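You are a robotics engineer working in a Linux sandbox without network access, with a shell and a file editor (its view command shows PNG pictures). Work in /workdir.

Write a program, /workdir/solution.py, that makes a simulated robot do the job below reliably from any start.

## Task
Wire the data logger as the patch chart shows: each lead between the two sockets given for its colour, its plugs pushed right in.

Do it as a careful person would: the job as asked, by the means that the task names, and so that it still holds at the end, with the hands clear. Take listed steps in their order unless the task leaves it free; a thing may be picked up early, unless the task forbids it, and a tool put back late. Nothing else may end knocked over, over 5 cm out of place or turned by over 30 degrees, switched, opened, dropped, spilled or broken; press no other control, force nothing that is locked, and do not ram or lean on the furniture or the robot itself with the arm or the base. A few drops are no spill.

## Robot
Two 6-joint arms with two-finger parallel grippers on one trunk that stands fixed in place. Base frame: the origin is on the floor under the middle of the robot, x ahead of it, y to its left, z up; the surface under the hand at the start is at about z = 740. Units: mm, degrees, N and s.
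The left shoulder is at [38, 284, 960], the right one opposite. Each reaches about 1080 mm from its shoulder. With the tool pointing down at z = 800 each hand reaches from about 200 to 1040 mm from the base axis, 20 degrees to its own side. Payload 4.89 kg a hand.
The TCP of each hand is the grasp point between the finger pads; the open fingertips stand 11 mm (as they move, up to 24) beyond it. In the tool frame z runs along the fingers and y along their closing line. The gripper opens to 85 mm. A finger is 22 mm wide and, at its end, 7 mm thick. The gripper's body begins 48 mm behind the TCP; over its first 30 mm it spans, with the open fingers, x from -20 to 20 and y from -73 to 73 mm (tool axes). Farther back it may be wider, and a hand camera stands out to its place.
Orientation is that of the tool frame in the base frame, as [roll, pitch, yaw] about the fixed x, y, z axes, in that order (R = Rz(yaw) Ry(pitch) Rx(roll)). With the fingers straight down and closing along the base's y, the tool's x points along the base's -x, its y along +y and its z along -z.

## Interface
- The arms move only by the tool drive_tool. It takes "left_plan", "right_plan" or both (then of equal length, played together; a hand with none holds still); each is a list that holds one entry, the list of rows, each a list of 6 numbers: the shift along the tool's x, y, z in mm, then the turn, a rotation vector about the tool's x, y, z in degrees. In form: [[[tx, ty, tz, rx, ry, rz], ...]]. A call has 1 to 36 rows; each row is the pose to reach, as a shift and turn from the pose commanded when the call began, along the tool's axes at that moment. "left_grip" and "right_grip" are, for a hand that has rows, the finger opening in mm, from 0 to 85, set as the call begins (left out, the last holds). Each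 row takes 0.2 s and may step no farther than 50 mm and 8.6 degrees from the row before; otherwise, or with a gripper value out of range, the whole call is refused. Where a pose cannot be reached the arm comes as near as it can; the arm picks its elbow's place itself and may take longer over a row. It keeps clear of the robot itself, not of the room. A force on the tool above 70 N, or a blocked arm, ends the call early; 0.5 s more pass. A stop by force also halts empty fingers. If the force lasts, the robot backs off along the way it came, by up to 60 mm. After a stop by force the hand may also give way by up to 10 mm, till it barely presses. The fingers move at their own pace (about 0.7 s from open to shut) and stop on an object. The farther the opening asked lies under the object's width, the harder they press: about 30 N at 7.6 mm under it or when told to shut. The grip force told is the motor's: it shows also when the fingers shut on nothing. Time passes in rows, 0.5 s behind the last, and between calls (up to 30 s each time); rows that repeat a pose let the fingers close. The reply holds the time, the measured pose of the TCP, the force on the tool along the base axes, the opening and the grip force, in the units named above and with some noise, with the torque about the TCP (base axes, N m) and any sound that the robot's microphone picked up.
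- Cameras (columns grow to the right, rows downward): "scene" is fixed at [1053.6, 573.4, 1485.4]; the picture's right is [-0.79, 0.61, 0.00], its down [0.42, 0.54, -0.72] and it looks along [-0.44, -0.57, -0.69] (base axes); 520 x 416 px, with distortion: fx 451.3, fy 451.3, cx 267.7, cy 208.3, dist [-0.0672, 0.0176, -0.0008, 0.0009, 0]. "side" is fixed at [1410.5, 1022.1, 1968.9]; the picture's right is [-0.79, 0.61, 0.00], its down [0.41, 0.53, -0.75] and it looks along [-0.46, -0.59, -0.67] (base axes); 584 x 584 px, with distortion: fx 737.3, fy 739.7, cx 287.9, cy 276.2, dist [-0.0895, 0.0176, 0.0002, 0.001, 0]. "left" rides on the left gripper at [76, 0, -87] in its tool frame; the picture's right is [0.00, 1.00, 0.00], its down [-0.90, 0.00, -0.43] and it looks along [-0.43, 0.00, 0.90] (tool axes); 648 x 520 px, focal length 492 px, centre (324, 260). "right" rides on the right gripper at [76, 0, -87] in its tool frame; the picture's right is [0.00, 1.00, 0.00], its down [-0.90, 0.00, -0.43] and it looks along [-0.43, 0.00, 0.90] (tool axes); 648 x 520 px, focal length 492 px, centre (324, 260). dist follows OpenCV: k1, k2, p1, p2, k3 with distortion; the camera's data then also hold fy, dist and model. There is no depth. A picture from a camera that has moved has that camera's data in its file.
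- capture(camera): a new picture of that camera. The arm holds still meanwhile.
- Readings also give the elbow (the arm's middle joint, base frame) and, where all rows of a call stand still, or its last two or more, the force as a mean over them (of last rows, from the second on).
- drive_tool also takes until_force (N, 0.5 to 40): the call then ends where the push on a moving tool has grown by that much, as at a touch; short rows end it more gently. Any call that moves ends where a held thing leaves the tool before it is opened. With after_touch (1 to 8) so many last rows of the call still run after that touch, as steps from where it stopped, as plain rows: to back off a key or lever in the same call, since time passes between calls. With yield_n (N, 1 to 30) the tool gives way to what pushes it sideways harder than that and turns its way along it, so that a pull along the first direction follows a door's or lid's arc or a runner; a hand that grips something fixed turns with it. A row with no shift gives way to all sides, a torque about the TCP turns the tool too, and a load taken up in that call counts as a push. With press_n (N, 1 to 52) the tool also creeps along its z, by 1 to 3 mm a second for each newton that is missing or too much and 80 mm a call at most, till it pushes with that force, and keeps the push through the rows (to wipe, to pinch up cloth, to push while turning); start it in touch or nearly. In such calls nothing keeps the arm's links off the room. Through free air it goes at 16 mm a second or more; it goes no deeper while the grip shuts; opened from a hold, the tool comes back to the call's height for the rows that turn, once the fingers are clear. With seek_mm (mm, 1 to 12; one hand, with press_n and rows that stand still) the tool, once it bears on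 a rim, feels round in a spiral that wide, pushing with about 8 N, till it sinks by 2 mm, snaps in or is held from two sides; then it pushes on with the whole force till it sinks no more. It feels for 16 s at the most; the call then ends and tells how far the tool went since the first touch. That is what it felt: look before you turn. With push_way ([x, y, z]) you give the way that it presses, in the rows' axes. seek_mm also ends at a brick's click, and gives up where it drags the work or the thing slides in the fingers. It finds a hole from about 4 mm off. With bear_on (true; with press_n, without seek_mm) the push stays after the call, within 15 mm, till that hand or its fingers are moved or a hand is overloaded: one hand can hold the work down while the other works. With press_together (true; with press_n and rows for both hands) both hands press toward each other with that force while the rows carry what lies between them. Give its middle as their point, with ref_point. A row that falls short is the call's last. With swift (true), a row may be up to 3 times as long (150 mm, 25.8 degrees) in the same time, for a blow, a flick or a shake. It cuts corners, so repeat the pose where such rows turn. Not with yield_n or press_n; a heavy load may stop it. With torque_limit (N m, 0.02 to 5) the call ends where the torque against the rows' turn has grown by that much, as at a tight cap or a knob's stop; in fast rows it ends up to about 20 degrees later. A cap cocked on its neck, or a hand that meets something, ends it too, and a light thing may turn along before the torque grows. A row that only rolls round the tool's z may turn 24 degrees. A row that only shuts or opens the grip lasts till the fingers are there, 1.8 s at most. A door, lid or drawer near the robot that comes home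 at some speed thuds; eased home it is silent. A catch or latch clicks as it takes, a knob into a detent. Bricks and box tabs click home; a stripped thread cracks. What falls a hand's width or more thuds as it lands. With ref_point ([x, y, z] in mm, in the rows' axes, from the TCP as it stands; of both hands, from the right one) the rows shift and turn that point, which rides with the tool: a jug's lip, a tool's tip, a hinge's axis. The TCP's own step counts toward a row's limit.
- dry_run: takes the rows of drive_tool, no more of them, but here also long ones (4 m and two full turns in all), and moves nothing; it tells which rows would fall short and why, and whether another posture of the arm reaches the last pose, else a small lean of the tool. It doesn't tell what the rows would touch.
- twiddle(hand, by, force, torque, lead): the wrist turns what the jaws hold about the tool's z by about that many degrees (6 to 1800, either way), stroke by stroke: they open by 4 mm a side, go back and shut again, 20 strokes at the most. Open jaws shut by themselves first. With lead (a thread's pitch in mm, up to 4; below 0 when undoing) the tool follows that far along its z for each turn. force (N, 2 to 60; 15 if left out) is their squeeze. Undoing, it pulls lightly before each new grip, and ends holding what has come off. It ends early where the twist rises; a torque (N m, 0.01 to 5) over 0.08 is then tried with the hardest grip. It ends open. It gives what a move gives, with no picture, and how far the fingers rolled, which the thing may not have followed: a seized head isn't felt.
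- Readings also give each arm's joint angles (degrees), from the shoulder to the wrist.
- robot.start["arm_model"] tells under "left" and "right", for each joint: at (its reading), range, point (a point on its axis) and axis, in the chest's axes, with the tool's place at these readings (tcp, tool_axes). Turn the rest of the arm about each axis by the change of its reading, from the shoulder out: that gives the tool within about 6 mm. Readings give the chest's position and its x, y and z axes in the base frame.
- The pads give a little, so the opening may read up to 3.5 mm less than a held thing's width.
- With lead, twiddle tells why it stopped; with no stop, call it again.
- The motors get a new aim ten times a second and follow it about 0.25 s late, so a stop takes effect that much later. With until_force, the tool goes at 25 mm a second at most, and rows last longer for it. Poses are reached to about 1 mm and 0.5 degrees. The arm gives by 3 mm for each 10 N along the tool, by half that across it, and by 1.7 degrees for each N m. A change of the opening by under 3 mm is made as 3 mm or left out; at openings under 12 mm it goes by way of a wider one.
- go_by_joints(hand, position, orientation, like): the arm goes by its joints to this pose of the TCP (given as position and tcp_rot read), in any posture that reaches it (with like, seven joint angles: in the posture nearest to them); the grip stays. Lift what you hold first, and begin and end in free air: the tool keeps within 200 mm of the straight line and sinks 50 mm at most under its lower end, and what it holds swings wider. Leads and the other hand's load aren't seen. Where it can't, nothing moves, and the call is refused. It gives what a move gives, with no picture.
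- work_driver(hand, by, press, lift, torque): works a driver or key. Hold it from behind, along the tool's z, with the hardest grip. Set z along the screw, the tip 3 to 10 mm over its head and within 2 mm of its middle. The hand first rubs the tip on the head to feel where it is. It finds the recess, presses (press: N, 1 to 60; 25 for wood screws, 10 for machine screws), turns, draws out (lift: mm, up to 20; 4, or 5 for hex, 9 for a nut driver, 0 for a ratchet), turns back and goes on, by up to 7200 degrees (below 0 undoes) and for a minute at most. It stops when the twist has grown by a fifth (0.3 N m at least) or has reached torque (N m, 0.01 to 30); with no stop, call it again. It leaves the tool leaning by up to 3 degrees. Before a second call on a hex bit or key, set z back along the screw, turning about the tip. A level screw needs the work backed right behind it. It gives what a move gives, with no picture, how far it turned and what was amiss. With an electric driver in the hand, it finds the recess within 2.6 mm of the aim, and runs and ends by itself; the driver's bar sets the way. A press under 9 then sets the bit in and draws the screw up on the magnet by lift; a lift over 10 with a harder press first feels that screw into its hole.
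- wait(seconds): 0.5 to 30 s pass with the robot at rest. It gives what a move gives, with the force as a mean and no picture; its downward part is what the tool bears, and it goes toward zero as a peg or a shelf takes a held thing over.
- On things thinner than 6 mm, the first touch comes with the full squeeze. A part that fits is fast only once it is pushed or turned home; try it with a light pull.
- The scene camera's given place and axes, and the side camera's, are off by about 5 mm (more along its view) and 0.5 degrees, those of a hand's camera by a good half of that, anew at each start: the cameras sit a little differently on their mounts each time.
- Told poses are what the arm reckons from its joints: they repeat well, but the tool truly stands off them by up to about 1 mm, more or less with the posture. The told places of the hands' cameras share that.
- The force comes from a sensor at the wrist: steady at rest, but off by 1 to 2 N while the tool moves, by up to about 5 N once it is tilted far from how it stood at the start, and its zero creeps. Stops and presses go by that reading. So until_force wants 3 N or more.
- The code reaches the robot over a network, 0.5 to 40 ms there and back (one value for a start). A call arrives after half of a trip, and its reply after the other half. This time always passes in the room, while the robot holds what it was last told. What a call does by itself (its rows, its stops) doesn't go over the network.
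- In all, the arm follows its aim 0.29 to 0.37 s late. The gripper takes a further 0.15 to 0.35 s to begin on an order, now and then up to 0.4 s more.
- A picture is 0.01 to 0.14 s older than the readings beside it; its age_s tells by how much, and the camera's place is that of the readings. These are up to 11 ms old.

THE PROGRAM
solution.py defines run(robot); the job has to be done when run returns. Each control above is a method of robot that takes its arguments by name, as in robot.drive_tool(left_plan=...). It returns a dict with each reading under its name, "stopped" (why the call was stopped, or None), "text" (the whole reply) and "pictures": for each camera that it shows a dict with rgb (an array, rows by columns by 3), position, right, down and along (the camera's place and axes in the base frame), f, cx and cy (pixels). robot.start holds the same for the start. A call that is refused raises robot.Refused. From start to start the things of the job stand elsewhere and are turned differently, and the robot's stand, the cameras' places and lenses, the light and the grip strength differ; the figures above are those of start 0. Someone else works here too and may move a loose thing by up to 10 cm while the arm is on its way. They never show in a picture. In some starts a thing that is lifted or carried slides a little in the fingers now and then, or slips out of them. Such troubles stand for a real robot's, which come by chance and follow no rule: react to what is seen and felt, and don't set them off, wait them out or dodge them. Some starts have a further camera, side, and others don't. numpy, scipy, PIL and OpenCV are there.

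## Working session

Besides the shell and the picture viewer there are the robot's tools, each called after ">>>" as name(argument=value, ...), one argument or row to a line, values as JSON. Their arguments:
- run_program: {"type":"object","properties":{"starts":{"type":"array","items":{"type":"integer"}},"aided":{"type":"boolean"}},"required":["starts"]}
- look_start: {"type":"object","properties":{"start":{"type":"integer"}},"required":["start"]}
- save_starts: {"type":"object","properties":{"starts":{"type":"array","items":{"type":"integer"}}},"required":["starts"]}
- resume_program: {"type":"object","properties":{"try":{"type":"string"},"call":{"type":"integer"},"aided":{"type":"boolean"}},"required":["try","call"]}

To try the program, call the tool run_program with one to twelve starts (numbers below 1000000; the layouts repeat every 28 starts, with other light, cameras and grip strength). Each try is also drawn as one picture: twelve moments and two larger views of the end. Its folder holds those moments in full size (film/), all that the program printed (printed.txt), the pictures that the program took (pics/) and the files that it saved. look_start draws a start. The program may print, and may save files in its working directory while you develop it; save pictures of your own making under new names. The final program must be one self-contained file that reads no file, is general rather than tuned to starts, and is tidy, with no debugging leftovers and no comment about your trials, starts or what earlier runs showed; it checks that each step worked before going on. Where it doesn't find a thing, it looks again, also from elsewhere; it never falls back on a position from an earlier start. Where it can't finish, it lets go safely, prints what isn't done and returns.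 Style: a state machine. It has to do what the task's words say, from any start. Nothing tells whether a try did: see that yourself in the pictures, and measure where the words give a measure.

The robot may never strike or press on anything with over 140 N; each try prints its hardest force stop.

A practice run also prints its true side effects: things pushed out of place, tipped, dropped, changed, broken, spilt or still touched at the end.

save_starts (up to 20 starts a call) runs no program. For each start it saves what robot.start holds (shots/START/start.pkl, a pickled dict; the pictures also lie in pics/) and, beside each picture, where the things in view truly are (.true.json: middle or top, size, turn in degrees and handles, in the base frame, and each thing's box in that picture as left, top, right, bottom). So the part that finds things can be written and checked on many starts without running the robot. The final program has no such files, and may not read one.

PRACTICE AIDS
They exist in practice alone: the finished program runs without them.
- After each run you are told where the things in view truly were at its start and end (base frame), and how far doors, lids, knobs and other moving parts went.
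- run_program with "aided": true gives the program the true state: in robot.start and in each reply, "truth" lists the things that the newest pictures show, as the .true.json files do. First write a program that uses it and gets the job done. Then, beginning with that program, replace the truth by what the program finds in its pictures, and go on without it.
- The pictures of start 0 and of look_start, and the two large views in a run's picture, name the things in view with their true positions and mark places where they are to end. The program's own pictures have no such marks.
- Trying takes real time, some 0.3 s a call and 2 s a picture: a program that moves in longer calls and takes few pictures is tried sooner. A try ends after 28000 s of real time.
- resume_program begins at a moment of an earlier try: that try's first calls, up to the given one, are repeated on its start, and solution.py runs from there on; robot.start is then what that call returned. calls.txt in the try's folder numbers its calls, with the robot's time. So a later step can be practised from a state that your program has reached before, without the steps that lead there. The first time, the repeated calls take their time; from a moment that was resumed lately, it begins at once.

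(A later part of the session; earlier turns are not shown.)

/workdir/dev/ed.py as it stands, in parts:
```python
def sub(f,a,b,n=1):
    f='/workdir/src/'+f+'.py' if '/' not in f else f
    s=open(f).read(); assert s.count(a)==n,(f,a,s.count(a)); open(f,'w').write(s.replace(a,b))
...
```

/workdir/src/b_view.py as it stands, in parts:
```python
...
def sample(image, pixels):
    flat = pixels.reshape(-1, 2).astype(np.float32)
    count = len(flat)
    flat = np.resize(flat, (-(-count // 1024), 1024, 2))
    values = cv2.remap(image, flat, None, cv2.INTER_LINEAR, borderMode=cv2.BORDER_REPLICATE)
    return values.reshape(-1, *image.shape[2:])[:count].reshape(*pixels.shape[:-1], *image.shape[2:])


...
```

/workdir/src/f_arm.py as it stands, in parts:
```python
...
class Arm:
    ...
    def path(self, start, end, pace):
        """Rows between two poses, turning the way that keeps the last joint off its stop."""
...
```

```bash
cd /workdir && cat src/f_arm.py src/g_plan.py
```

```text
# ---------------------------------------------------------------- the arms

@dataclass
class Pose:
    """The TCP and the tool's axes. Both may be stacks."""
    position: np.ndarray
    axes: np.ndarray

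    def shifted(self, step):
        return Pose(self.position + step, self.axes)

    def place(self, points):
        """Points given in the tool's axes, in the base frame."""
        return self.position[..., None, :] + points @ np.swapaxes(self.axes, -1, -2)

    def pick(self, index):
        return Pose(self.position[index], self.axes[index])

    def toward(self, other, share):
        swing = Rotation.from_matrix(self.axes.T @ other.axes).as_rotvec()
        return Pose(self.position + share * (other.position - self.position),
                    self.axes @ Rotation.from_rotvec(share * swing).as_matrix())

    def held(self, plug):
        """A plug in the tool's axes."""
        return Plug((plug.front - self.position) @ self.axes, self.axes.T @ plug.axes, plug.colour)

    def holding(self, held):
        """A held plug in the base frame."""
        return Plug(self.position + self.axes @ held.front, self.axes @ held.axes, held.colour)


def pose_that_puts(held, front, axes):
    """The pose that brings a held plug's front and axes there."""
    tool = axes @ held.axes.T
    return Pose(front - tool @ held.front, tool)


def viewing_pose(target, distance, way, tilt):
    """The pose whose camera looks at the target, along the heading `way` and tilted from straight down."""
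    axes = tool_axes(direction(way), tilt + CAMERA_TILT)
    return Pose(target - axes @ (distance * CAMERA_AXES[:, 2] + CAMERA_PLACE), axes)


@dataclass
class Posture:
    """An arm's joints from the elbow to the hand, its spare reach, and the turn and lean of its last joint."""
    joints: np.ndarray
    spare: np.ndarray
    twist: np.ndarray
    lean: np.ndarray


class Arm:
    def __init__(self, robot, name):
        self.robot, self.name, self.side = robot, name, 1 if name == "left" else -1
        self.shoulder = np.array(robot.start["chest position"]) + SHOULDER * [1, self.side, 1]
        self.mount, self.calibrated, self.stopped, self.snapped = np.zeros(6), False, "", False
        self.read(robot.start)
        self.aim = self.pose

    def read(self, reply):
        axes = Rotation.from_euler("xyz", reply[f"{self.name}_tcp_rot"], degrees=True).as_matrix()
        self.pose = Pose(np.array(reply[f"{self.name}_position"], float), axes)
        self.width = reply[f"{self.name}_gripper_width"]

    def posture(self, pose):
        along = pose.axes[..., 2]
        hand = pose.position - TOOL_LENGTH * along
        flat = (hand - self.shoulder) * [1, 1, 0]
        offset = np.arcsin(np.minimum(WRIST_OFFSET / np.linalg.norm(flat, axis=-1, keepdims=True), 1.0))
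        ahead = unit(flat) * np.cos(offset) + self.side * np.cross(UP, unit(flat)) * np.sin(offset)
        aside = np.cross(UP, ahead)
        link = unit(np.cross(along, aside))
        wrist = hand - WRIST_LINK * link + self.side * WRIST_OFFSET * aside
        span = np.linalg.norm(wrist - self.shoulder, axis=-1, keepdims=True)
        near = np.minimum((UPPER_ARM ** 2 + span ** 2 - FOREARM ** 2) / (2 * span), UPPER_ARM)
        line = unit(wrist - self.shoulder)
        elbow = self.shoulder + near * line + np.sqrt(UPPER_ARM ** 2 - near ** 2) * np.cross(line, aside)
        joints = np.stack([elbow, wrist, hand - WRIST_LINK * link, hand], axis=-2)
        twist = np.degrees(np.arctan2((link * pose.axes[..., 1]).sum(-1), -(link * pose.axes[..., 0]).sum(-1)))
        return Posture(joints, UPPER_ARM + FOREARM - span[..., 0], twist, np.abs((along * aside).sum(-1)))

    def reaches(self, pose, spare=5.0):
        posture = self.posture(pose)
        return ((posture.spare > spare) & (posture.spare < 580) & (np.abs(posture.twist) < 168)
                & (posture.lean < 0.99) & (posture.joints[..., 2].min(axis=-1) > BENCH_Z + 85))

    def drive(self, poses, grip=None, **options):
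        """Plays poses as rows; False if the call was stopped. Afterwards the arm is taken to be at its aim."""
        rows = [[*((pose.position - self.aim.position) @ self.aim.axes),
                 *Rotation.from_matrix(self.aim.axes.T @ pose.axes).as_rotvec(degrees=True)] for pose in poses]
        options[f"{self.name}_plan"] = [np.round(rows, 3).tolist()]
        if grip is not None:
            options[f"{self.name}_grip"] = float(grip)
        reply = self.robot.drive_tool(**options)
        self.read(reply)
        self.aim, self.stopped = self.pose, reply["stopped"] or ""
        self.snapped |= "snap" in reply["text"]
        return not self.stopped

    def path(self, start, end, pace):
        """Rows between two poses, turning the way that keeps the last joint off its stop."""
        swing = self.posture(start).twist - self.posture(end).twist
        if abs(swing) > 120:
            middle = Pose((start.position + end.position) / 2, turn(UP, swing / 2) @ start.axes)
            return self.path(start, middle, pace) + self.path(middle, end, pace)
        count = int(max(length(end.position - start.position) / pace, angle_between(start.axes, end.axes) / 7)) + 1
        return [start.toward(end, (index + 1) / count) for index in range(count)]

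    def move(self, *stations, pace=40.0, **options):
        """Goes from station to station; False if it was stopped on the way."""
        rows = [row for start, end in zip((self.aim, *stations), stations) for row in self.path(start, end, pace)]
        while rows:
            count = next((index for index, row in enumerate(rows)
                          if index == 34 or angle_between(self.aim.axes, row.axes) > 120), len(rows))
            part, rows = rows[:count], rows[count:]
            if not self.drive(part + part[-1:], **options):
                return False
            if rows:
                rows = self.path(self.aim, rows[0], pace) + rows[1:]
        return True

    def push(self, way, distance, **options):
        """Aims so far along a way that the arm's give makes a force, then lets the force go."""
        end = self.aim.shifted(distance * way)
        if self.move(end, pace=3, **options):
            self.aim = end
        self.move(self.pose)

    def settle(self, pose):
        """Takes out what a move has left of its way."""
        for _ in range(2):
            if length(self.pose.position - pose.position) > 0.7 or angle_between(self.pose.axes, pose.axes) > 0.6:
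                self.move(pose)

    def grip(self, opening):
        self.drive([self.aim] * 4, grip=opening)

    def look(self):
        return View(self.robot.capture(camera=self.name)["pictures"][self.name], self.mount, self.width)


# ---------------------------------------------------------------- planning

@cache
def hand_points(opening):
    """Points on the skin of the hand and its camera, in the tool's axes."""
    half, tip = opening / 2, fingertip(opening)
    sections = np.array([(-200, 45, 45), (-80, 38, 45), (-78, 20, 65 + 0.1 * opening), (-48, 20, 58 + 0.18 * opening),
                         (tip - 54, 16, min(half + 40, 73)), (tip - 46, 14, min(half + 33, 73)),
                         (tip - 37, 11, half + 15), (tip - 8, 11, half + 12.5), (tip, 11, half + 7)])
    points = []
    for z in np.concatenate([np.arange(-200, -80, 30), np.linspace(-80, tip, 18)]):
        thick, wide = (np.interp(z, sections[:, 0], sections[:, column]) for column in (1, 2))
        points += [(x, y, z) for x in (-thick, 0, thick) for y in (-wide, -0.6 * wide, 0.6 * wide, wide)]
    camera = CAMERA_PLACE + np.array(list(itertools.product((-24, 0, 24), repeat=3))) + [0, 0, -12]
    return np.concatenate([points, camera])


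class Workplace:
    """What the arms have to keep clear of: the bench, the boxes, the chart and the plugs that are in."""

    def __init__(self, row):
        self.row, self.card, self.seated = row, None, set()

    def standing(self, gap=0.0):
        """The plugs that are in, drawn out by `gap`."""
        return [Plug(self.row.sockets[socket] - gap * self.row.inward, level_axes(self.row.inward))
                for socket in self.seated]

    def lying(self, view):
        """The loose plugs in a picture."""
        middles = [view.on_level(view.project(plug.at(-BODY / 2)), self.row.bench + BODY_HALF)
                   for plug in self.standing()]
        return [plug for plug in find_plugs(view, self.row)
                if all(length(plug.at(-BODY / 2) - middle) > 14 for middle in middles)]

    def room(self, arm, pose):
        """How far the forearm and the wrist stay from the boxes and the chart."""
        joints = arm.posture(pose).joints
        links = np.linspace(joints[..., :-1, :], joints[..., 1:, :], 10)
        return np.min([thing.distance(links).min(axis=(0, -1)) for thing in (self.row, self.card) if thing],
                      axis=0) - LINK_RADIUS

    def fits(self, arm, pose, opening, socket=None, spare=5.0):
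        points = pose.place(hand_points(round(opening)))
        touching = (self.row.distance(points) < 1.5) | (points[..., 2] < self.row.bench)
        if self.card:
            touching |= self.card.distance(points) < 25
        along, out = self.row.along(points), self.row.out(points)
        for index in self.seated - {socket}:
            distance = np.hypot(along - SOCKET_STEPS[index], points[..., 2] - self.row.first[2])
            touching |= (distance < np.where(out < BODY + 2, 10.0, 5.0)) & (out < BOOT_END + 4)
        return arm.reaches(pose, spare) & (self.room(arm, pose) > 0) & ~touching.any(axis=-1)

    def seat(self, arm, held, socket, gap=0.0, start=(PIN + AIM_OUT, AIM_UP)):
        """The axes in which the arm best brings a held plug from `start` (out, up) to within `gap` of home, or None."""
        rolls = np.arange(-20.0, 56.0, 2.0)
        axes = level_axes(self.row.inward) @ Rotation.from_euler("x", rolls[:, None], degrees=True).as_matrix()
        good, spare = np.ones(len(rolls), bool), np.inf
        for out, height in ((gap, 0), (PIN + 3, 0), start):
            pose = pose_that_puts(held, self.row.sockets[socket] - out * self.row.inward + height * UP, axes)
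            good &= self.fits(arm, pose, RELEASE if out == gap else 2 * BODY_HALF, socket, spare=3.0)
            spare = np.minimum(spare, np.minimum(arm.posture(pose).spare, 10 + self.room(arm, pose)))
        costs = np.where(good, np.abs(rolls) + 0.6 * np.maximum(30 - spare, 0), np.inf)
        return axes[costs.argmin()] if good.any() else None


@dataclass(frozen=True)
class Grasp:
    """Where along a lying plug the fingers pinch, how the tool stands to it, and how high the fingertips stay."""
    along: float
    pitch: float
    yaw: float = 0.0
    roll: float = 0.0
    lift: float = 1.3

    @property
    def on_body(self):
        return -BODY < self.along < 0

    @property
    def on_cord(self):
        return self.along < -BOOT_END

    @property
    def skew(self):
        return abs(wrap(2 * self.yaw) / 2)

    @property
    def opening(self):
        return (RELEASE if self.on_body else 14) + 0.36 * self.skew

    @property
    def exact(self):
        """Whether it holds the plug well enough to put it into a socket."""
        return -BODY < self.along < -17 and abs(self.yaw) <= 30 and self.roll == 0 and 15 <= self.pitch <= 40

    def pose(self, plug):
        forward, tip = direction(heading(plug.forward) + self.yaw), fingertip(self.opening)
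        axes, slope = tool_axes(forward, self.pitch, self.roll), np.tan(np.radians(self.pitch)) + 1e-6
        pinch = (min(6 / slope, 22 * np.hypot(1, slope) - 6 * slope) - 6 * slope) / 2
        position = plug.at(self.along) - pinch * forward - axes @ [-11, 0, tip]
        dip = abs(axes[2, 1]) * (self.opening / 2 + 7)
        return Pose(position + (self.lift + dip - BODY_HALF) * UP, axes)

    def held(self, plug):
        """The plug in the tool's axes, once the fingers have turned it straight."""
        axes = turn(UP, self.yaw if abs(self.yaw) < 90 else wrap(self.yaw + 180)) @ plug.axes
        return self.pose(plug).held(Plug(plug.at(self.along) - self.along * axes[:, 0], axes, plug.colour))


def all_grasps(cord):
    """Each grasp with what speaks against it, clutter aside; `cord` holds the places where the cord can be taken."""
    pitches = {30: 0.0, 22: 0.2, 15: 0.35, 40: 0.3, 50: 0.6, 8: 0.5}
    for (along, cost), pitch, yaw, roll, lift in itertools.product(
            {-21: 0.0, -25: 0.4, -12: 0.3}.items(), pitches, (0, 15, -15, 30, -30, 45, -45, 180, 155, -155),
            (0, 14), (1.3, 5.0)):
        grasp = Grasp(along, pitch, yaw, roll, lift)
        yield grasp, cost + pitches[pitch] + (grasp.skew / 32) ** 2 + roll / 12 + 0.4 * (lift > 2) + abs(yaw) // 90
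    for along, pitch, yaw in itertools.product((16, 23, *cord), (8, 20, 30), (0, 20, -20, 180)):
        grasp = Grasp(along, pitch, yaw, lift=1.3 if along > 0 else 0.2)
        yield grasp, 1.2 + max(-along, 0) / 70 + pitch / 40 + grasp.skew / 30 + abs(yaw) // 90


def trace_cord(view, plug, own, other):
    """Points on the plug's cord, 5 mm apart, as far as it can be followed. `own` and `other` are pictures of cords."""
    bends = np.array([0, 6, -6, 14, -14, 25, -25])
    paths = (plug.at(-BOOT_END) - 3 * UP)[None, None]
    ways, scores = np.array([heading(-plug.forward)]), np.zeros(1)
    for _ in range(36):
        ways = (ways[:, None] + bends).ravel()
        paths = np.repeat(paths, len(bends), axis=0)
        ends = paths[:, -1] + 5 * direction(ways)
        found = np.maximum(view.sample(own, ends), 0.6 * view.sample(other, ends)) * view.shows(ends)
        scores = (scores[:, None] - (bends / 40) ** 2).ravel() + found
        order = np.argsort(-scores)
        distinct = np.unique(np.round(np.column_stack([ends, ways / 8])[order]), axis=0, return_index=True)[1]
        best = order[np.sort(distinct)[:150]]
        paths, ways, scores = np.concatenate([paths, ends[:, None]], axis=1)[best], ways[best], scores[best]
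    lost = (np.maximum(view.sample(own, paths[0]), view.sample(other, paths[0])) < 0.25) | ~view.shows(paths[0])
    gaps = np.flatnonzero(np.convolve(lost, np.ones(4), "valid") > 3.5)
    return paths[0, :max(gaps[0], 2)] if len(gaps) else paths[0]


class Clutter:
    """What a picture shows around a lying plug: its own cord, other plugs, and cords beside or across it."""

    def __init__(self, view, plug, others):
        self.view, self.plug, self.others = view, plug, others
        scale = view.focus / (view.position[2] - plug.front[2])
        disc = cv2.getStructuringElement(cv2.MORPH_ELLIPSE, (2 * round(3.5 * scale) + 1,) * 2)
        ridges = np.clip((cv2.morphologyEx(view.light, cv2.MORPH_TOPHAT, disc) - 0.06) / 0.12, 0, 1)
        own = ridges * (1 - view.vivid) if plug.colour == "grey" else view.painted(plug.colour)
        blur = (round(2.5 * scale) | 1,) * 2
        self.foreign, self.own = cv2.blur(view.foreign(plug.colour), blur), cv2.blur(own, blur)
        self.strand = trace_cord(view, plug, self.own, self.foreign)
        rest = np.maximum(view.vivid, 0.7 * ridges) * (1 - self.silhouette(scale))
        self.cords = np.maximum(cv2.blur(rest, blur), self.foreign)

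    def silhouette(self, scale):
        """1 on the plug and its cord."""
        mask = np.zeros(self.view.light.shape, np.float32)
        for ends, half in (((0, -BODY), BODY_HALF - 1), ((PIN, -BOOT_END), PIN_RADIUS)):
            corners = np.array(list(itertools.product(ends, (-half, half), (-half, half))), float)
            hull = cv2.convexHull(np.round(self.view.project(self.plug.place(corners))).astype(np.int32))
            cv2.fillConvexPoly(mask, hull, 1.0)
            cv2.polylines(mask, [hull], True, 1.0, round(4 * scale) + 1)
        return cv2.polylines(mask, [np.round(self.view.project(self.strand)).astype(np.int32)], False, 1.0,
                             round(9 * scale))

    @cached_property
    def crossings(self):
        """The places along the plug where a cord lies over it."""
        places = np.arange(-BOOT_END, PIN)
        half = np.where((places > -BODY) & (places < 0), BODY_HALF, PIN_RADIUS)
        on, beside = ([self.plug.place(np.column_stack([places, side * wide, half])) for side in sides]
                      for wide, sides in ((half - 2, (-1, 0, 1)), (half + 5, (-1, 1))))
        nearby = cv2.dilate(self.view.sample(self.cords, np.array(beside)), np.ones((1, 13), np.uint8))
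        return places[(self.view.sample(self.foreign, np.array(on)).max(axis=0) > 0.7) | (nearby.min(axis=0) > 0.6)]

    @cached_property
    def handles(self):
        """For places on the cord, the plug as it would lie if the cord ran straight from there."""
        handles = {}
        for index in range(2, len(self.strand) - 2, 2):
            if self.view.sample(self.own, self.strand[index - 1:index + 2]).min() > 0.5:
                along, axes = -BOOT_END - 5 * index, level_axes(self.strand[index - 2] - self.strand[index + 2])
                handles[along] = Plug(self.strand[index] + 3 * UP - along * axes[:, 0], axes, self.plug.colour)
        return handles

    def cord_at(self, points):
        """How surely a cord lies at each of these points."""
        unseen = 0.3 * (~self.view.shows(points) | self.view.hides(points))
        return np.maximum(self.view.sample(self.cords, points), unseen)

    def against(self, grasp, pose):
        """The cost of what the fingers would land on, or shut on besides the plug."""
        tip, half = fingertip(grasp.opening), grasp.opening / 2
        local = np.array([(x, y, tip - back) for x in np.linspace(-11, 11, 7) for back in (0, 4, 9, 16, 24)
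                          for y in np.linspace(-1, 1, 15) * (half + (8 if back < 8 else 12.5))])
        points = pose.place(local)
        heights, between = points[:, 2] - self.plug.front[2] + BODY_HALF, np.abs(local[:, 1]) < half
        cords = self.cord_at(points) * np.where(heights < 4.5, 7.0, np.where(between, 3.0, 1.5)) * (heights < 20)
        crossed = np.any((self.crossings - grasp.along < 12) & (self.crossings - grasp.along > -16))
        return 9 * crossed + 12 * any(other.over(points, 1.0).any() for other in self.others) + cords.max()


@dataclass
class Pick:
    """An arm and a grasp, the plug as the grasp takes it to lie, and whether it can go straight into its socket."""
    arm: Arm
    grasp: Grasp
    plug: Plug
    direct: bool

    @property
    def pose(self):
        return self.grasp.pose(self.plug)


def inserting_arm(place, arms, socket):
    """The first of the arms that can put a plug into this socket, or None."""
    plug = Plug(np.zeros(3), np.eye(3))
    return next((arm for arm in arms for pitch in (30, 22, 15, 40)
                 if place.seat(arm, Grasp(-21, pitch).held(plug), socket) is not None), None)


def choose_pick(place, arms, clutter, socket, inserter, tried):
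    """The best way to take a plug up, or None. Without a socket it is only to be moved."""
    @cache
    def seats(pitch, along, lift):
        return place.seat(inserter, Grasp(along, pitch, lift=lift).held(clutter.plug), socket) is not None

    grasps, costs = zip(*all_grasps(clutter.handles))
    plugs = [clutter.handles.get(grasp.along, clutter.plug) for grasp in grasps]
    poses = [grasp.pose(plug) for grasp, plug in zip(grasps, plugs)]
    stack = Pose(np.array([pose.position for pose in poses]), np.array([pose.axes for pose in poses]))
    options = []
    for arm in arms:
        posture = arm.posture(stack)
        for index in np.flatnonzero(arm.reaches(stack, 3.0) & (arm.side * posture.twist < 75)):
            grasp = grasps[index]
            direct = (socket is not None and arm is inserter and grasp.exact
                      and seats(grasp.pitch, grasp.along, grasp.lift))
            cost = costs[index] + 3.0 * (not direct) + 4.0 * (arm is not arms[0] and not direct)
            cost += max(15 - posture.spare[index], 0) / 10
            cost += sum(1.5 * (abs(old.along - grasp.along) < 6) + 0.5 * (old.pitch == grasp.pitch)
                        + 2.0 * (old == grasp) for old in tried)
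            options.append((cost, Pick(arm, grasp, plugs[index], direct), poses[index]))
    best, least = None, np.inf
    for cost, pick, pose in sorted(options, key=lambda option: option[0]):
        if cost >= least:
            break
        cost += clutter.against(pick.grasp, pose)
        if cost < least and all(place.fits(pick.arm, step, pick.grasp.opening, spare=3.0)
                                for step in (pose, above(pose, HOVER))):
            best, least = pick, cost
    return best


def above(pose, distance):
    """The pose drawn back, between straight up and back along the fingers."""
    return pose.shifted(distance * unit(UP - pose.axes[:, 2]))


def cord_between_fingers(plug, view, grasp):
    """Whether another lead's cord lies on the part of the plug that the fingers hold."""
    top = plug.place(np.array([(x, y, BODY_HALF) for x in np.arange(-12, 13) + grasp.along for y in np.arange(-5, 6)]))
    return np.mean(view.sample(view.foreign(plug.colour), top) > 0.8) > 0.12


def choose_rest(place, pick, takers, clutter, anchors, aside):
    """A free place for the picked plug where one of the takers gets it well; `aside`, if possible beyond the loops."""
    row, plug = place.row, clutter.plug
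    steps = np.array(list(itertools.product(
        np.arange(-160, 241, 8), (70, 100, 130, 160, 190, 212, 230), (0, 15, -15, 35, -35, 65, -65))), float)
    along = np.clip(row.along(plug.at(-BODY)) + steps[:, :1], -60, SOCKET_STEPS[-1] + 50)
    axes = level_axes(direction(row.yaw + steps[:, 2]))
    rests = Plug(row.point(along, steps[:, 1:2] + BODY, BODY_HALF) + BODY * axes[..., 0], axes, plug.colour)
    poses = pose_that_puts(pick.grasp.held(pick.plug), rests.front + UP, rests.axes)
    swing = np.abs(pick.arm.posture(poses).twist - pick.arm.posture(pick.pose).twist)
    good = place.fits(pick.arm, poses, RELEASE) & (row.out(rests.at(-BOOT_END)) < OUTMOST) & (swing < 170)
    for anchor in anchors:
        good &= np.linalg.norm(rests.at(-BOOT_END) - anchor, axis=1) < CORD - 50

    again = pose_that_puts(Grasp(-21, 22).held(plug), rests.front, rests.axes)
    stretch = [np.where(taker.reaches(again), np.maximum(70 - taker.posture(again).spare, 0), np.inf) for taker in takers]
    costs = np.min([3.0 * rank + short / 50 for rank, short in enumerate(stretch)], axis=0)
    if aside:
        costs += np.abs(steps[:, 1] - 212) / 100 + 5.0 * (row.out(rests.at(PIN)) < LOOP_REACH + 15)
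    else:
        costs = 4 * costs + np.abs(steps[:, 1] - 160) / 200
    costs += swing / 200 + np.abs(steps[:, 0]) / 50 + (steps[:, 2] / 50) ** 2
    for weight, xs, ys in ((3, (-34, -4), (-21, 22)), (2, (-43, 31), (-6, 7))):
        patch = np.array(list(itertools.product(np.arange(*xs, 3), np.arange(*ys, 3), [-4.0])))
        costs += weight * clutter.cord_at(rests.place(patch)).max(axis=-1)
    spine = np.array([(x, 0, 0) for x in np.arange(-BOOT_END, PIN + 1, 10)])
    for other in clutter.others:
        apart = np.linalg.norm(rests.place(spine)[:, :, None] - other.place(spine), axis=-1).min(axis=(1, 2))
        costs += np.clip(42 - apart, 0, 25) / 3
    costs = np.where(good, costs, np.inf)
    return rests.pick(costs.argmin()) if np.isfinite(costs.min()) else None
```

```bash
cd /workdir && cat src/h_job.py | head -260
```

```text
# ---------------------------------------------------------------- the job

class Job:
    """The state machine: each state is a method that returns the next one, or None at the end.

    A finished lead's loop would bury the loose plugs in front of its sockets, so these are first laid farther out.
    """

    def __init__(self, robot):
        self.arms = Arm(robot, "left"), Arm(robot, "right")
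        self.arm, self.place, self.sightings, self.wiring = self.arms[0], None, [], {}
        self.loose, self.tried, self.loose_fits = [], [], set()
        self.attempts, self.searches, self.moves_aside, self.pushes = Counter(), Counter(), Counter(), Counter()
        self.looks = self.inspections = 0
        self.plug = self.socket = self.aside = self.inserter = self.clutter = self.pick = self.rest = None
        self.held = self.seat = self.row_here = self.trail = None

    @property
    def row(self):
        return self.place.row

    def sockets_of(self, colour):
        return sorted(socket for socket in self.wiring if self.wiring[socket] == colour)

    def empty_sockets(self, colour):
        return [socket for socket in self.sockets_of(colour) if socket not in self.place.seated]

    def loose_plugs(self, colour):
        return [plug for plug in self.loose if plug.colour == colour]

    def tries(self, plug):
        """The grasps that have been tried on a plug where it lies; None for each time that there was none to try."""
        return [grasp for place, grasp in self.tried if length(place - plug.at(-BODY / 2)) < 10]

    # ------------------------------------------------------------ moving and looking

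    def raised(self, pose, height):
        return pose.shifted(UP * max(self.row.bench + height - pose.position[2], 0.0))

    def doorstep(self):
        """The pose, well in front of the chart, by which an arm comes to the boxes and leaves them."""
        return Pose(self.row.point(SOCKET_STEPS[-1] - 100, 150, 280), tool_axes(self.row.inward, 10))

    def park(self, arm):
        rest = Pose(np.array([300.0, 330.0 * arm.side, 1250.0]), tool_axes([-1, 0, 0], 0))
        if self.place:
            arm.move(self.raised(arm.pose, TRAVEL_HEIGHT), self.doorstep(), rest)
        else:
            arm.move(arm.pose.shifted((rest.position - arm.pose.position) * UP), rest)

    def use(self, arm):
        """Changes to this arm; its camera's place is measured on the sockets the first time."""
        if arm is not self.arm:
            self.park(self.arm)
            self.arm = arm
            arm.move(self.doorstep())
        if not arm.calibrated:
            sightings = []
            for along, distance, way, tilt in ((400, 280, 0, 30), (250, 260, 25, 28), (330, 170, 0, 15)):
                view = self.look_at(self.row.point(along, 20, 20), distance, way, tilt)
                sightings += [(view, rings) for rings in [measure_rings(view, self.row, 9.0)] if rings]
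            if sightings:
                _, arm.mount = fit_row(sightings, self.row, arm.mount, free_row=False)
            arm.calibrated = True

    def travel(self, pose, opening):
        """Takes the empty hand to a pose, over the boxes and the cords."""
        stations = self.raised(self.arm.pose, TRAVEL_HEIGHT), self.raised(pose, TRAVEL_HEIGHT), pose
        return self.arm.move(*stations, grip=opening)

    def look_at(self, target, distance, way, tilt):
        """A picture of the target from as nearly this side as the arm can reach."""
        changes = sorted(itertools.product((0, 20, -20, 40, -40, 60, -60), (0, 10, 20), (0, 40, 80, 160)),
                         key=lambda change: abs(change[0]) / 20 + change[1] / 8 + change[2] / 20)
        for swing, lean, nearer in changes:
            aim = target + nearer * unit((self.arm.shoulder - target) * [1, 1, 0])
            pose = viewing_pose(aim, distance, self.row.yaw + way + swing, tilt + lean)
            if self.place.fits(self.arm, pose, 85):
                self.travel(pose, 85)
                break
        return self.arm.look()

    def note_plugs(self, view):
        """The loose plugs in a picture; they replace what was known of that part of the bench."""
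        plugs = self.place.lying(view)
        known = plugs + [old for old in self.loose if not in_sight(old, view, self.row)
                         and all(length(old.at(-BODY / 2) - new.at(-BODY / 2)) > 15 for new in plugs)]
        self.loose = [plug for colour in COLOURS
                      for plug in [plug for plug in known if plug.colour == colour][:len(self.empty_sockets(colour))]]
        return plugs

    def guarded(self, *stations, pace=10.0, force=14.0):
        """Moves with a plug in the hand; False if its cord caught on something or the plug was lost."""
        for index, station in enumerate(stations):
            while not self.arm.move(station, pace=pace, until_force=force):
                if "left the tool" not in self.arm.stopped or self.arm.width < 1.0:
                    return False
        return True

    def pose_at(self, gap, height=0.0):
        """The pose that holds the plug's body this far before the socket."""
        front = self.row_here.sockets[self.socket] - gap * self.row.inward + height * UP
        return pose_that_puts(self.held, front, self.seat)

    def gap(self):
        return self.row_here.out(self.arm.pose.holding(self.held).front)

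    def plug_in(self, view, socket):
        """The plug that stands in a socket in this picture, or None."""
        self.row_here = row_nearby(view, self.row)
        home = Plug(self.row_here.sockets[socket], level_axes(self.row.inward), self.wiring[socket])
        plug = best_match(home, view, -np.arange(-1.0, PIN - 4), (-1.5, 0, 1.5), [0], (-30, -15, 0, 15, 30), [0], [0])
        plug = fit_plug(plug, [view], (2, 1, 0.3, 5, 1, 1))
        return plug if likeness(plug, view) > 0.4 and colour_of(plug, view) == plug.colour else None

    # ------------------------------------------------------------ states: getting to know the bench

    def find_boxes(self):
        self.park(self.arms[1])
        for x, y, way, pitch in ((680, 380, -90, 78), (680, 250, -90, 70), (520, 380, -70, 78), (680, 450, -105, 84)):
            self.arm.move(Pose(np.array([x, y, 1060.0]), tool_axes(direction(way), pitch)), grip=85)
            view = self.arm.look()
            row = find_row(view)
            if row and len(measure_rings(view, row, 9.0)) > 5:
                self.place = Workplace(row)
                self.refine_row(view)
                return self.read_wiring
        return self.finish

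    def refine_row(self, view):
        rings = measure_rings(view, self.row, 9.0)
        if rings:
            self.sightings.append((view, rings))
            self.place.row, self.arm.mount = fit_row(self.sightings, self.row, self.arm.mount)

    def read_wiring(self):
        for along, distance, way in ((310, 620, 0), (310, 520, 10), (420, 600, -10), (200, 600, 20)):
            chart_view = self.look_at(self.row.point(along, -170, 110), distance, way, 54)
            self.refine_row(chart_view)
            chart = find_chart(chart_view)
            if chart is None:
                continue
            views = []
            for place, reach, side, tilt in (((80, 40, 10), 280, 35, 28), ((310, 40, 10), 270, 0, 30),
                                             ((540, 40, 10), 280, -35, 28), ((330, 10, 20), 180, 0, 15)):
                views.append(self.look_at(self.row.point(*place), reach, side + way, tilt))
                self.refine_row(views[-1])
            for view in (chart_view, *views):
                view.remount(self.arm.mount)
            self.arm.calibrated, self.place.card = True, Card(chart_view, chart[0])
            labels = socket_labels(views, self.row)
            self.wiring = labels and read_chart(chart_view, *chart, labels) or {}
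            if self.wiring:
                for view in views[:3]:
                    self.note_plugs(view)
                return self.choose
        return self.finish

    # ------------------------------------------------------------ states: choosing the next plug

    def open_leads(self):
        """The far sources come first, since the hand has to lean over their neighbours; a stubborn lead waits."""
        leads = [self.wiring[source] for source in SOURCES if self.empty_sockets(self.wiring[source])]
        return sorted((lead for lead in leads if self.attempts[lead] < MOST_ATTEMPTS),
                      key=lambda lead: self.attempts[lead] // 12)

    def pairs(self, lead):
        """Plugs with their sockets: the cord stays untwisted, and first goes the plug that won't pass over its mate."""
        plugs = sorted(self.loose_plugs(lead), key=lambda plug: self.row.along(plug.at(-BOOT_END)))
        sockets = self.empty_sockets(lead)

        def cost(pair):
            trip = SOCKET_STEPS[pair[1]] - self.row.along(pair[0].at(-BOOT_END))
            return abs(trip) + 1000 * ((trip if pair[1] == sockets[0] else -trip) > 15)

        if len(plugs) < len(sockets):
            return sorted(itertools.product(plugs, sockets), key=cost)[:1]
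        return sorted(zip(plugs, sockets), key=cost)

    def in_the_way(self, lead):
        """Plugs of other leads that this lead's cord would come to lie on, with their sockets."""
        span = [*SOCKET_STEPS[self.sockets_of(lead)], *(self.row.along(plug.front) for plug in self.loose_plugs(lead))]
        pairs = [pair for other in self.open_leads() if other != lead and self.moves_aside[other] < 9
                 for pair in self.pairs(other) if len(self.tries(pair[0])) < 3]
        ends = np.array([(PIN, 0, 0), (-BOOT_END, 0, 0)])
        return sorted((pair for pair in pairs if self.row.out(pair[0].place(ends)).min() < LOOP_REACH
                       and min(span) - 20 < self.row.along(pair[0].at(-BODY / 2)) < max(span) + 20),
                      key=lambda pair: self.row.along(pair[0].front))

    def unseen(self):
        """The leads with a loose plug whose place isn't known, as long as it is worth looking for it."""
        leads = self.open_leads()
        return [lead for lead in leads if len(self.loose_plugs(lead)) < len(self.empty_sockets(lead))
                and (self.searches[lead] < 3 or lead == leads[0] and not self.loose_plugs(lead))]

    def next_errand(self):
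        """The plug to take next, its socket, and whether it is only to be laid aside; or None."""
        lead = self.open_leads()[0]
        own = sorted(self.pairs(lead), key=lambda pair: len(self.tries(pair[0])) // 3)
        errands = [(*pair, True) for pair in self.in_the_way(lead)] + [(*pair, False) for pair in own]
        return errands[0] if errands else None

    def choose(self):
        if not self.open_leads():
            return self.inspect
        if self.unseen():
            return self.search
        self.plug, self.socket, self.aside = self.next_errand()
        (self.moves_aside if self.aside else self.attempts)[self.plug.colour] += 1
        return self.study

    def search(self):
        """Looks over the bench for a lead's plugs, from its sockets outward, each time from another side."""
        self.use(self.arms[0])
        lead = self.unseen()[0]
        way, tilt = ((0, 10), (25, 22), (-25, 5), (-45, 22))[self.searches[lead] % 4]
        self.searches[lead] += 1
        known = [self.row.along(plug.front) for plug in self.loose_plugs(lead)]
        middle = np.mean(known or SOCKET_STEPS[self.sockets_of(lead)])
        for aside, out in ((0, 160), (-190, 160), (190, 160), (0, 60), (-380, 160), (380, 160), (0, 270)):
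            if -130 < middle + aside < SOCKET_STEPS[-1] + 160:
                self.note_plugs(self.look_at(self.row.point(middle + aside, out, 0), 290, way, tilt))
            if len(self.loose_plugs(lead)) == len(self.empty_sockets(lead)):
                return self.choose
        self.attempts[lead] += 4 * (lead == self.open_leads()[0])
        return self.choose

    def study(self):
        """Looks closely at the plug and what lies around it, and decides how to take it."""
        self.use(self.arms[0])
        way, tilt = ((0, 5), (25, 12), (-25, 0))[self.looks % 3]
        self.looks += 1
        view = self.look_at(self.plug.at(-BOOT_END), 230, way, tilt)
        plugs = self.note_plugs(view)
        errand = self.open_leads() and not self.unseen() and self.next_errand()
        if not errand or not any(errand[0] is plug for plug in plugs) or length(errand[0].front - self.plug.front) > 75:
            return self.choose
        self.plug, self.socket, self.aside = errand

        others = [plug for plug in self.loose + plugs if plug is not self.plug]
        self.clutter = Clutter(view, self.plug, others + self.place.standing() + self.place.standing(20.0))
        self.inserter = inserting_arm(self.place, self.arms, self.socket)
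        self.pick = self.inserter and choose_pick(self.place, self.arms, self.clutter, None if self.aside else self.socket,
                                                  self.inserter, list(filter(None, self.tries(self.plug))))
        self.tried.append((self.plug.at(-BODY / 2), self.pick and self.pick.grasp))
        if self.pick is None:
            return self.choose
        return self.approach if self.pick.direct else self.find_rest

    def find_rest(self):
        """Looks for a place to lay the plug, where it is out of the way or can be taken better."""
        anchors = [self.row.sockets[socket] - BOOT_END * self.row.inward
                   for socket in self.sockets_of(self.plug.colour) if socket in self.place.seated]
        takers = self.inserter, self.arms[0]
        self.rest = choose_rest(self.place, self.pick, takers, self.clutter, anchors, self.aside)
        if self.rest:
            view = self.look_at(self.row.point(self.row.along(self.rest.front), 175, 0), 300, 0, 0)
            clutter = Clutter(view, self.plug, self.clutter.others)
```

```bash
cd /workdir && cat src/h_job.py | tail -n +261; cat dev/hook.py; cat dev/build.sh
```

```text
            self.rest = choose_rest(self.place, self.pick, takers, clutter, anchors, self.aside)
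        return self.approach if self.rest else self.choose

    # ------------------------------------------------------------ states: picking a plug up and laying it down

    def approach(self):
        """A last look from just above tells whether the plug still lies there."""
        pick = self.pick
        self.use(pick.arm)
        self.travel(above(pick.pose, HOVER), pick.grasp.opening)
        if pick.grasp.on_cord:
            return self.grip
        view = self.arm.look()
        plug = best_match(pick.plug, view, np.arange(-6, 7, 2), np.arange(-4.5, 5, 1.5), [0], [0], (0, 6), (-5, 0, 5))
        pick.plug = fit_plug(plug, [view], (3, 3, 0.5, 0.1, 2, 6))
        if likeness(pick.plug, view) < 0.42 or colour_of(pick.plug, view) != plug.colour or turned_round(pick.plug, view):
            return self.choose
        return self.grip

    def grip(self):
        arm, pick, grasp = self.arm, self.pick, self.pick.grasp
        level = Plug(pick.plug.front * [1, 1, 0] + (self.row.bench + BODY_HALF) * UP,
                     level_axes(pick.plug.forward * [1, 1, 0]), pick.plug.colour)
        pose = grasp.pose(level)
        arm.move(above(pose, 40))
        landed = arm.move(pose, pace=5, until_force=6)
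        if arm.pose.position[2] - pose.position[2] > 4:
            self.retreat(above(arm.pose, HOVER))
            return self.choose
        if not landed:
            arm.move(arm.pose.shifted(0.4 * UP))
        arm.grip(0)
        narrowest, widest = (12.5, 19.0) if grasp.on_body else (1.8, 9.5)
        if not narrowest < arm.width < widest:
            return self.let_go
        self.held = arm.pose.held(pose.holding(grasp.held(level)))
        if grasp.on_body:
            view, expected = arm.look(), arm.pose.holding(self.held)
            plug = best_match(expected, view, np.arange(-5, 5.1), (-1, 0, 1), [0], [0], (0, 6), (-2, 0, 2))
            plug = fit_plug(plug, [view], (3, 1.5, 0.8, 0.1, 2.5, 2), expected)
            if cord_between_fingers(plug, view, grasp) or (pick.direct and arm.width > 15.2):
                return self.let_go
            self.held = arm.pose.held(plug)
        self.loose, self.looks = [plug for plug in self.loose if plug is not self.plug], 0
        return self.lift

    def lift(self):
        """Draws the plug out from under the cords that lie on it, then raises it."""
        arm, pick = self.arm, self.pick
        ahead = self.clutter.crossings[self.clutter.crossings > pick.grasp.along]
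        pose = arm.pose.shifted(1.5 * UP)
        if len(ahead):
            room = OUTMOST + 40 - self.row.out(self.plug.at(-BOOT_END))
            pose = pose.shifted(-min(PIN + 12 - ahead.min(), max(room, 0.0)) * pick.plug.forward)
        if not self.guarded(pose, pose.shifted(30 * UP)):
            return self.put_down
        return self.carry if pick.direct else self.shift

    def shift(self):
        """Takes the plug over its resting place, so that it comes down backward and lies straight."""
        over = pose_that_puts(self.held, self.rest.front + 35 * UP + 12 * self.rest.forward, self.rest.axes)
        if self.guarded(over):
            self.guarded(pose_that_puts(self.held, self.rest.front + 6 * UP, self.rest.axes))
        return self.put_down

    def put_down(self):
        """Lowers the plug onto the bench where it is."""
        plug = self.arm.pose.holding(self.held)
        front = plug.front * [1, 1, 0] + (self.row.bench + BODY_HALF + 0.5) * UP
        self.plug = Plug(front, level_axes(plug.forward * [1, 1, 0]), plug.colour)
        self.guarded(self.arm.pose.shifted(front - plug.front), pace=5, force=6)
        self.loose.insert(0, self.plug)
        self.let_go()
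        self.note_plugs(self.look_at(self.plug.at(-BODY), 260, 0, 5))
        return self.choose

    def let_go(self):
        self.arm.grip(max(self.pick.grasp.opening, self.arm.width + 7))
        self.retreat(above(self.arm.pose, HOVER))
        return self.choose

    def retreat(self, *stations):
        """Takes the open hand away; where a cord has caught on it, the fingers are tipped so that it slides off."""
        arm = self.arm
        for side in (0, 25, -25):
            if arm.move(*stations, pace=8, until_force=10):
                return
            slack = Pose(arm.pose.position - 10 * UP + side * self.row.rightward, tool_axes(self.row.inward, -10))
            if slack.position[2] > self.row.bench + 60 and self.place.fits(arm, slack, arm.width):
                arm.move(slack, pace=8, until_force=14)
            stations = [above(arm.pose, HOVER)]

    # ------------------------------------------------------------ states: putting it in

    def carry(self):
        """Goes inward before it goes along the row, which keeps the cord off the plugs that wait farther out."""
        arm, row = self.arm, self.row
        self.row_here, self.seat = row, self.place.seat(arm, self.held, self.socket)
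        self.trail = [arm.pose]
        if self.seat is None:
            return self.take_back
        plug, over = arm.pose.holding(self.held), self.pose_at(PIN + AIM_OUT, 45)
        height = 85.0 if len(self.empty_sockets(plug.colour)) == 1 else 130.0
        inward = pose_that_puts(self.held, row.point(row.along(plug.front), min(row.out(plug.front), 110), height),
                                plug.axes)
        for station in (inward if arm.reaches(inward) else self.raised(arm.pose, 100), over):
            if not self.guarded(station):
                return self.take_back
            self.trail.append(station)
        return self.aim if self.guarded(self.pose_at(PIN + AIM_OUT, AIM_UP)) else self.take_back

    def take_back(self):
        """Brings the plug back the way it came."""
        if self.arm.width < BODY_HALF:
            return self.let_go
        self.guarded(*reversed(self.trail))
        return self.put_down

    def aim(self):
        """Measures the socket and the held plug in one picture."""
        arm = self.arm
        view, expected = arm.look(), arm.pose.holding(self.held)
        self.row_here = row_nearby(view, self.row)
        plug = best_match(expected, view, np.arange(-8, 8.1), [0], (-4, -2, 0, 2, 4), [0], (-10, 0, 10), [0])
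        plug = fit_plug(plug, [view], (3, 1, 1.0, 0.1, 2.5, 1.5), expected)
        if arm.width < BODY_HALF or likeness(plug, view) < 0.35:
            return self.take_back
        self.held = arm.pose.held(plug)
        self.seat = self.place.seat(arm, self.held, self.socket, start=(PIN + 10, 4))
        return self.take_back if self.seat is None else self.enter

    def enter(self):
        """Brings the pin into the hole, and feels for the hole where the pin meets the rim."""
        arm, gate = self.arm, self.pose_at(PIN + 3)
        arm.snapped = False
        if not arm.move(self.pose_at(PIN + 10, 4), gate, pace=6, until_force=10):
            return self.withdraw
        arm.settle(gate)
        arm.move(self.pose_at(PIN - 16), pace=3, until_force=9)
        if self.gap() > PIN - 8:
            arm.move(arm.pose.shifted((self.gap() - PIN - 1.5) * self.row.inward))
            arm.drive([arm.aim] * 2, press_n=14, seek_mm=6, push_way=list(self.row.inward @ arm.aim.axes))
        return self.withdraw if self.gap() > PIN - 8 else self.push

    def withdraw(self):
        self.arm.move(self.arm.pose.shifted(min(self.gap() - PIN - 15, 0) * self.row.inward), pace=8)
        return self.take_back

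    def push(self):
        """Pushes harder each time, until the plug is heard to snap in."""
        self.arm.push(self.row.inward, self.gap() + 11, until_force=36)
        for distance in (15, 19):
            if not self.arm.snapped and self.gap() < 12:
                self.arm.push(self.row.inward, distance)
        return self.check

    def check(self):
        """Lets go and looks whether the plug stands in its socket, and how far."""
        arm, (forward, _, up) = self.arm, self.seat.T
        arm.grip(RELEASE)
        self.retreat(arm.pose.shifted(14 * up - 4 * forward), arm.pose.shifted(45 * up - 35 * forward))
        self.plug = self.plug_in(arm.look(), self.socket) or self.second_look(self.socket)
        if self.plug is None:
            self.place.seated.discard(self.socket)
            return self.choose
        self.place.seated.add(self.socket)
        return self.judge()

    def second_look(self, socket):
        for way in (0, 30, -30):
            plug = self.plug_in(self.look_at(self.row.sockets[socket] - 20 * self.row.inward, 190, way, 18), socket)
            if plug:
                return plug
        return None

    def judge(self):
        """The next state, now that the plug has been seen in its socket."""
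        self.loose_fits.discard(self.socket)
        if self.row_here.out(self.plug.front) < HOME_GAP + 0.3 * self.pushes[self.socket]:
            return self.choose
        self.loose_fits.add(self.socket)
        self.pushes[self.socket] += 1
        return self.reseat if self.pushes[self.socket] < 5 else self.choose

    def reseat(self):
        """Takes a plug that isn't right in by its boot, so that the fingers push on the back of its body."""
        plug = Plug(self.plug.front, level_axes(self.row.inward), self.plug.colour)
        gap = self.row_here.out(plug.front)
        for arm, pitch in itertools.product(self.arms, (30, 22, 40, 15)):
            axes = tool_axes(plug.forward, pitch)
            self.held = Pose(plug.at(-BODY - 2) - UP - axes @ [11, 0, fingertip(RELEASE)], axes).held(plug)
            self.seat = self.place.seat(arm, self.held, self.socket, gap, start=(gap + 20, 40))
            if self.seat is not None:
                break
        else:
            return self.choose
        self.use(arm)
        pose = self.pose_at(gap)
        self.travel(above(pose, HOVER), RELEASE)
        if not arm.move(pose, pace=5, until_force=8):
            return self.check
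        arm.grip(0)
        arm.snapped = False
        return self.push

    # ------------------------------------------------------------ states: the end

    def inspect(self):
        """Looks at every socket once more; what has come loose meanwhile is done again."""
        self.inspections += 1
        if self.inspections > 5:
            return self.finish
        self.use(self.arms[0])
        for group in np.array_split(np.arange(len(SOCKET_STEPS)), 4):
            view = self.look_at(self.row.sockets[group].mean(axis=0) - 20 * self.row.inward, 220, 0, 18)
            for self.socket in sorted(self.place.seated.intersection(group)):
                self.plug = self.plug_in(view, self.socket)
                if self.plug is None or self.row_here.out(self.plug.front) > HOME_GAP:
                    self.plug = self.second_look(self.socket)
                if self.plug is None:
                    self.place.seated.discard(self.socket)
                    return self.choose
                if self.judge() == self.reseat:
                    return self.reseat
        return self.finish

    def finish(self):
        self.park(self.arm)
        if not self.wiring:
            print("Not done: the boxes or the chart could not be made out, so no lead is plugged in.")
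        for socket, colour in sorted(self.wiring.items()):
            if socket not in self.place.seated:
                print(f"Not done: socket {socket + 1} from the left lacks its {colour} plug.")
            elif socket in self.loose_fits:
                print(f"Not done: the {colour} plug in socket {socket + 1} from the left isn't right in.")


def run(robot):
    job = Job(robot)
    state = job.find_boxes
    while state:
        state = state()


# ---- development hook
import pickle, time as _time
np.set_printoptions(precision=1, suppress=True, linewidth=200)
_LOG = open("log.txt", "w"); _SNAP = []; _G = dict(truth=None, t=0, n=0)
def _log(*a): print(*a, file=_LOG, flush=True)
_KNOWN = ("time", "left_", "right_", "chest", "left joints", "right joints")
class _Spy:
    def __init__(s, r): s._r = r; s.start = r.start; s.Refused = r.Refused
    def __getattr__(s, name):
        f = getattr(s._r, name)
        def g(**k):
            o = f(**k); _G["n"] += 1
            if name == "capture":
                _G["truth"] = o.get("truth"); _log(f"   #{_G['n']} capture")
            else:
                _G["t"] = o["time"]; h = "left" if "left_plan" in k else "right"
                extra = [l[:150].replace("the force on the tool changed by as much as was asked", "TOUCH").split("; the commanded")[0] for l in o["text"].splitlines() if not l.startswith(_KNOWN) and not l.startswith("truth")]
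                _log(f"   #{_G['n']} t{o['time']} {h[0]} rows{len(k.get(h+'_plan',[[]])[0])}", {a: b for a, b in k.items() if "plan" not in a and a != "push_way"} or "", o[h + "_position"], "f", o.get(h + "_mean force", o[h + "_wrist_force"]), "w", o[h + "_gripper_width"], o[h + "_gripper_force"], *extra)
            return o
        return g
_move = Arm.move
def _checked_move(self, *st, **k):
    ok = _move(self, *st, **k)
    e, a = length(self.pose.position - st[-1].position), angle_between(self.pose.axes, st[-1].axes)
    if ok and (e > 3 or a > 2): _log(f"      SHORT by {e:.1f} mm {a:.1f} deg")
    return ok
Arm.move = _checked_move
def _true(plug):
    T = _G["truth"]
    if not T or plug is None: return ""
    T = T["things"] if isinstance(T, dict) else T
    T = [t for t in T if t["name"] == f"{plug.colour} plug"]
    if not T: return ""
    t = min(T, key=lambda t: length(np.array(t["centre"]) - plug.at(-5)))
    e = (plug.at(-5) - np.array(t["centre"])) @ level_axes(plug.forward)
    return f"ERR {e} yaw {wrap(heading(plug.forward) - t['yaw'] - 90):.1f} tilt est {np.degrees(np.arcsin(plug.forward[2])):.1f} true {90 - t['tilt']} at {t['centre']}"
def _p(p): return p and (p.front, p.axes, p.colour)
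def _w(j, p): return f"{p.colour}({j.row.along(p.front):.0f},{j.row.out(p.front):.0f},{wrap(heading(p.forward) - j.row.yaw):.0f})"
def run(robot):
    job = Job(_Spy(robot)); state = job.find_boxes; t0 = _time.time(); trace = []; picks = 0
    while state:
        name = state.__name__; c0 = _time.process_time()
        _log(f"[{name}] t={_G['t']}")
        state = state()
        j = job
        if name == "read_wiring" and j.wiring: _log(j.row, j.arm.mount, "".join(j.wiring[i][0] for i in sorted(j.wiring)))
        if name in ("read_wiring", "search", "put_down") and j.wiring: _log("   loose", *[_w(j, p) for p in j.loose])
        if name == "choose":
            if state == j.study: _log("=== socket", j.socket, j.plug.colour, "aside" if j.aside else "seat"); trace.append(f"\n#{_G['n']} {j.socket}{'~' if j.aside else ''} {_w(j, j.plug)}:")
        else: trace.append("rest" if name == "find_rest" else name[:4])
        if name in ("study", "find_rest") and state == j.approach:
            if j.pick.direct: j.rest = j.pick.plug
            g = j.pick.grasp; picks += 1
            _log("  ", j.arm.name, g, "direct", j.pick.direct, "crossings", j.clutter.crossings, _w(j, j.plug), "rest", _w(j, j.rest), _true(j.plug))
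            trace.append(f"{j.arm.name[0]}({g.along:.0f},{g.pitch},{g.yaw},{g.roll:.0f},{g.lift}){'' if j.pick.direct else '>' + _w(j, j.rest)[len(j.plug.colour):]}")
        if name == "approach": _log("  ", j.pick.plug.front, _true(j.pick.plug))
        if name == "grip": trace.append(f"{j.arm.width}")
        if name in ("grip", "aim") and j.held is not None and state in (j.lift, j.enter): _log("   held", j.held.front, j.held.forward * 57.3, _true(j.arm.pose.holding(j.held)), "rowshift", j.row_here and j.row_here.first - j.row.first)
        if name in ("enter", "push"): _log(f"   gap {j.gap():.1f}")
        if name == "check" and j.plug: _log(f"   seen gap {j.row_here.out(j.plug.front):.1f}", _true(j.plug), j.row_here.first - j.row.first); trace.append(f"{j.row_here.out(j.plug.front):.1f}")
        _SNAP.append(dict(state=name, n=_G["n"], socket=j.socket, arm=j.arm.name, mount=j.arm.mount, width=j.arm.width, pose=(j.arm.pose.position, j.arm.pose.axes), row=j.place and (j.row.first, j.row.yaw), row_here=j.row_here and j.row_here.first,
                          plug=_p(j.plug), held=_p(j.held), pick=j.pick and _p(j.pick.plug), rest=_p(j.rest), loose=[_p(p) for p in j.loose], truth=_G["truth"], seated=j.place and set(j.place.seated)))
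        pickle.dump(_SNAP, open("snap.pkl", "wb")); open("trace.txt", "w").write(" ".join(trace) + "\n")
        if _G["t"] > 3600 and state == j.choose: state = j.finish
    print("seated", job.place and len(job.place.seated), "picks", picks, "sim", _G["t"], "real", round(_time.time() - t0))
cd /workdir; if [ "$1" = final ]; then cat src/*.py > solution.py; else cat src/*.py dev/hook.py > solution.py; fi; python -c "import ast;ast.parse(open('/workdir/solution.py').read())"; wc -l solution.py
```

```bash
cd /workdir && sh dev/build.sh && time timeout 500 python dev/fake.py 3 22 2>&1 | tail -20; cat dev/fake.py | head -60
```

```text
1726 solution.py
Traceback (most recent call last):
  File "/workdir/dev/fake.py", line 22, in <module>
    run(Rb())
    ~~~^^^^^^
  File "<string>", line 1705, in run
  File "<string>", line 1314, in read_wiring
  File "<string>", line 1244, in note_plugs
  File "<string>", line 889, in lying
  File "<string>", line 709, in find_plugs
  File "<string>", line 158, in sample
  File "<string>", line 216, in sample
TypeError: reshape() takes exactly 1 argument (0 given)
# replays a run's first pictures through the program to catch plain coding errors
import sys,pickle,os,numpy as np
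os.chdir('/tmp');exec(open('/workdir/solution.py').read())
s=int(sys.argv[1]);pics=pickle.load(open(f'/workdir/runs/008_start{s}/pics.pkl','rb'))[0]
class Rb:
    Refused=Exception
    def __init__(z):
        z.start=pickle.load(open(f'/workdir/shots/{s}/start.pkl','rb'));z.o={k:v for k,v in z.start.items() if k!='pictures'};z.k=0
    def drive_tool(z,**k):
        h='left' if 'left_plan' in k else 'right';rows=np.array(k[h+'_plan'][0]);assert 1<=len(rows)<=36
        d=np.diff(np.vstack([np.zeros(6),rows]),axis=0);assert np.linalg.norm(d[:,:3],axis=1).max()<=50
        Rs=Rotation.from_rotvec(np.vstack([np.zeros(3),rows[:,3:]]),degrees=True);assert np.degrees((Rs[:-1].inv()*Rs[1:]).magnitude()).max()<=8.6
        R=Rotation.from_euler('xyz',z.o[h+'_tcp_rot'],degrees=True)
        z.o[h+'_position']=list(np.array(z.o[h+'_position'])+R.apply(rows[-1,:3]));z.o[h+'_tcp_rot']=list((R*Rs[-1]).as_euler('xyz',degrees=True))
        if h+'_grip' in k: z.o[h+'_gripper_width']=k[h+'_grip'] or 14.
        z.o['time']+=0.2*len(rows)+.5
        return dict(z.o,stopped=None,text='')
    def capture(z,camera):
        z.k+=1
        if z.k>int(sys.argv[2]): raise SystemExit(open('/tmp/trace.txt').read())
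        return dict(pictures={camera:pics[z.k-1] if z.k<=6 else pics[2]})
run(Rb())
real	0m2.688s
user	0m2.851s
sys	0m0.174s
```

```bash
cd /workdir && cat dev/ed.py && python - <<'E'
import sys; sys.path.insert(0,'dev')
from ed import *
sub('b_view', "[:count].reshape(*pixels.shape[:-1], *image.shape[2:])", "[:count].reshape(pixels.shape[:-1] + image.shape[2:])")
E
sh dev/build.sh && time timeout 500 python dev/fake.py 3 22 2>&1 | tail -20
```

```text
def sub(f,a,b,n=1):
    f='/workdir/src/'+f+'.py' if '/' not in f else f
    s=open(f).read(); assert s.count(a)==n,(f,a,s.count(a)); open(f,'w').write(s.replace(a,b))
def between(f,a,b,new):
    """replaces from the start of a up to (not including) b"""
    f='/workdir/src/'+f+'.py'
    s=open(f).read(); assert s.count(a)==1,(a,s.count(a)); i=s.index(a); j=s.index(b,i) if b else len(s); open(f,'w').write(s[:i]+new+s[j:])
1726 solution.py
find read sear sear

real	0m21.035s
user	0m21.131s
sys	0m0.209s
```

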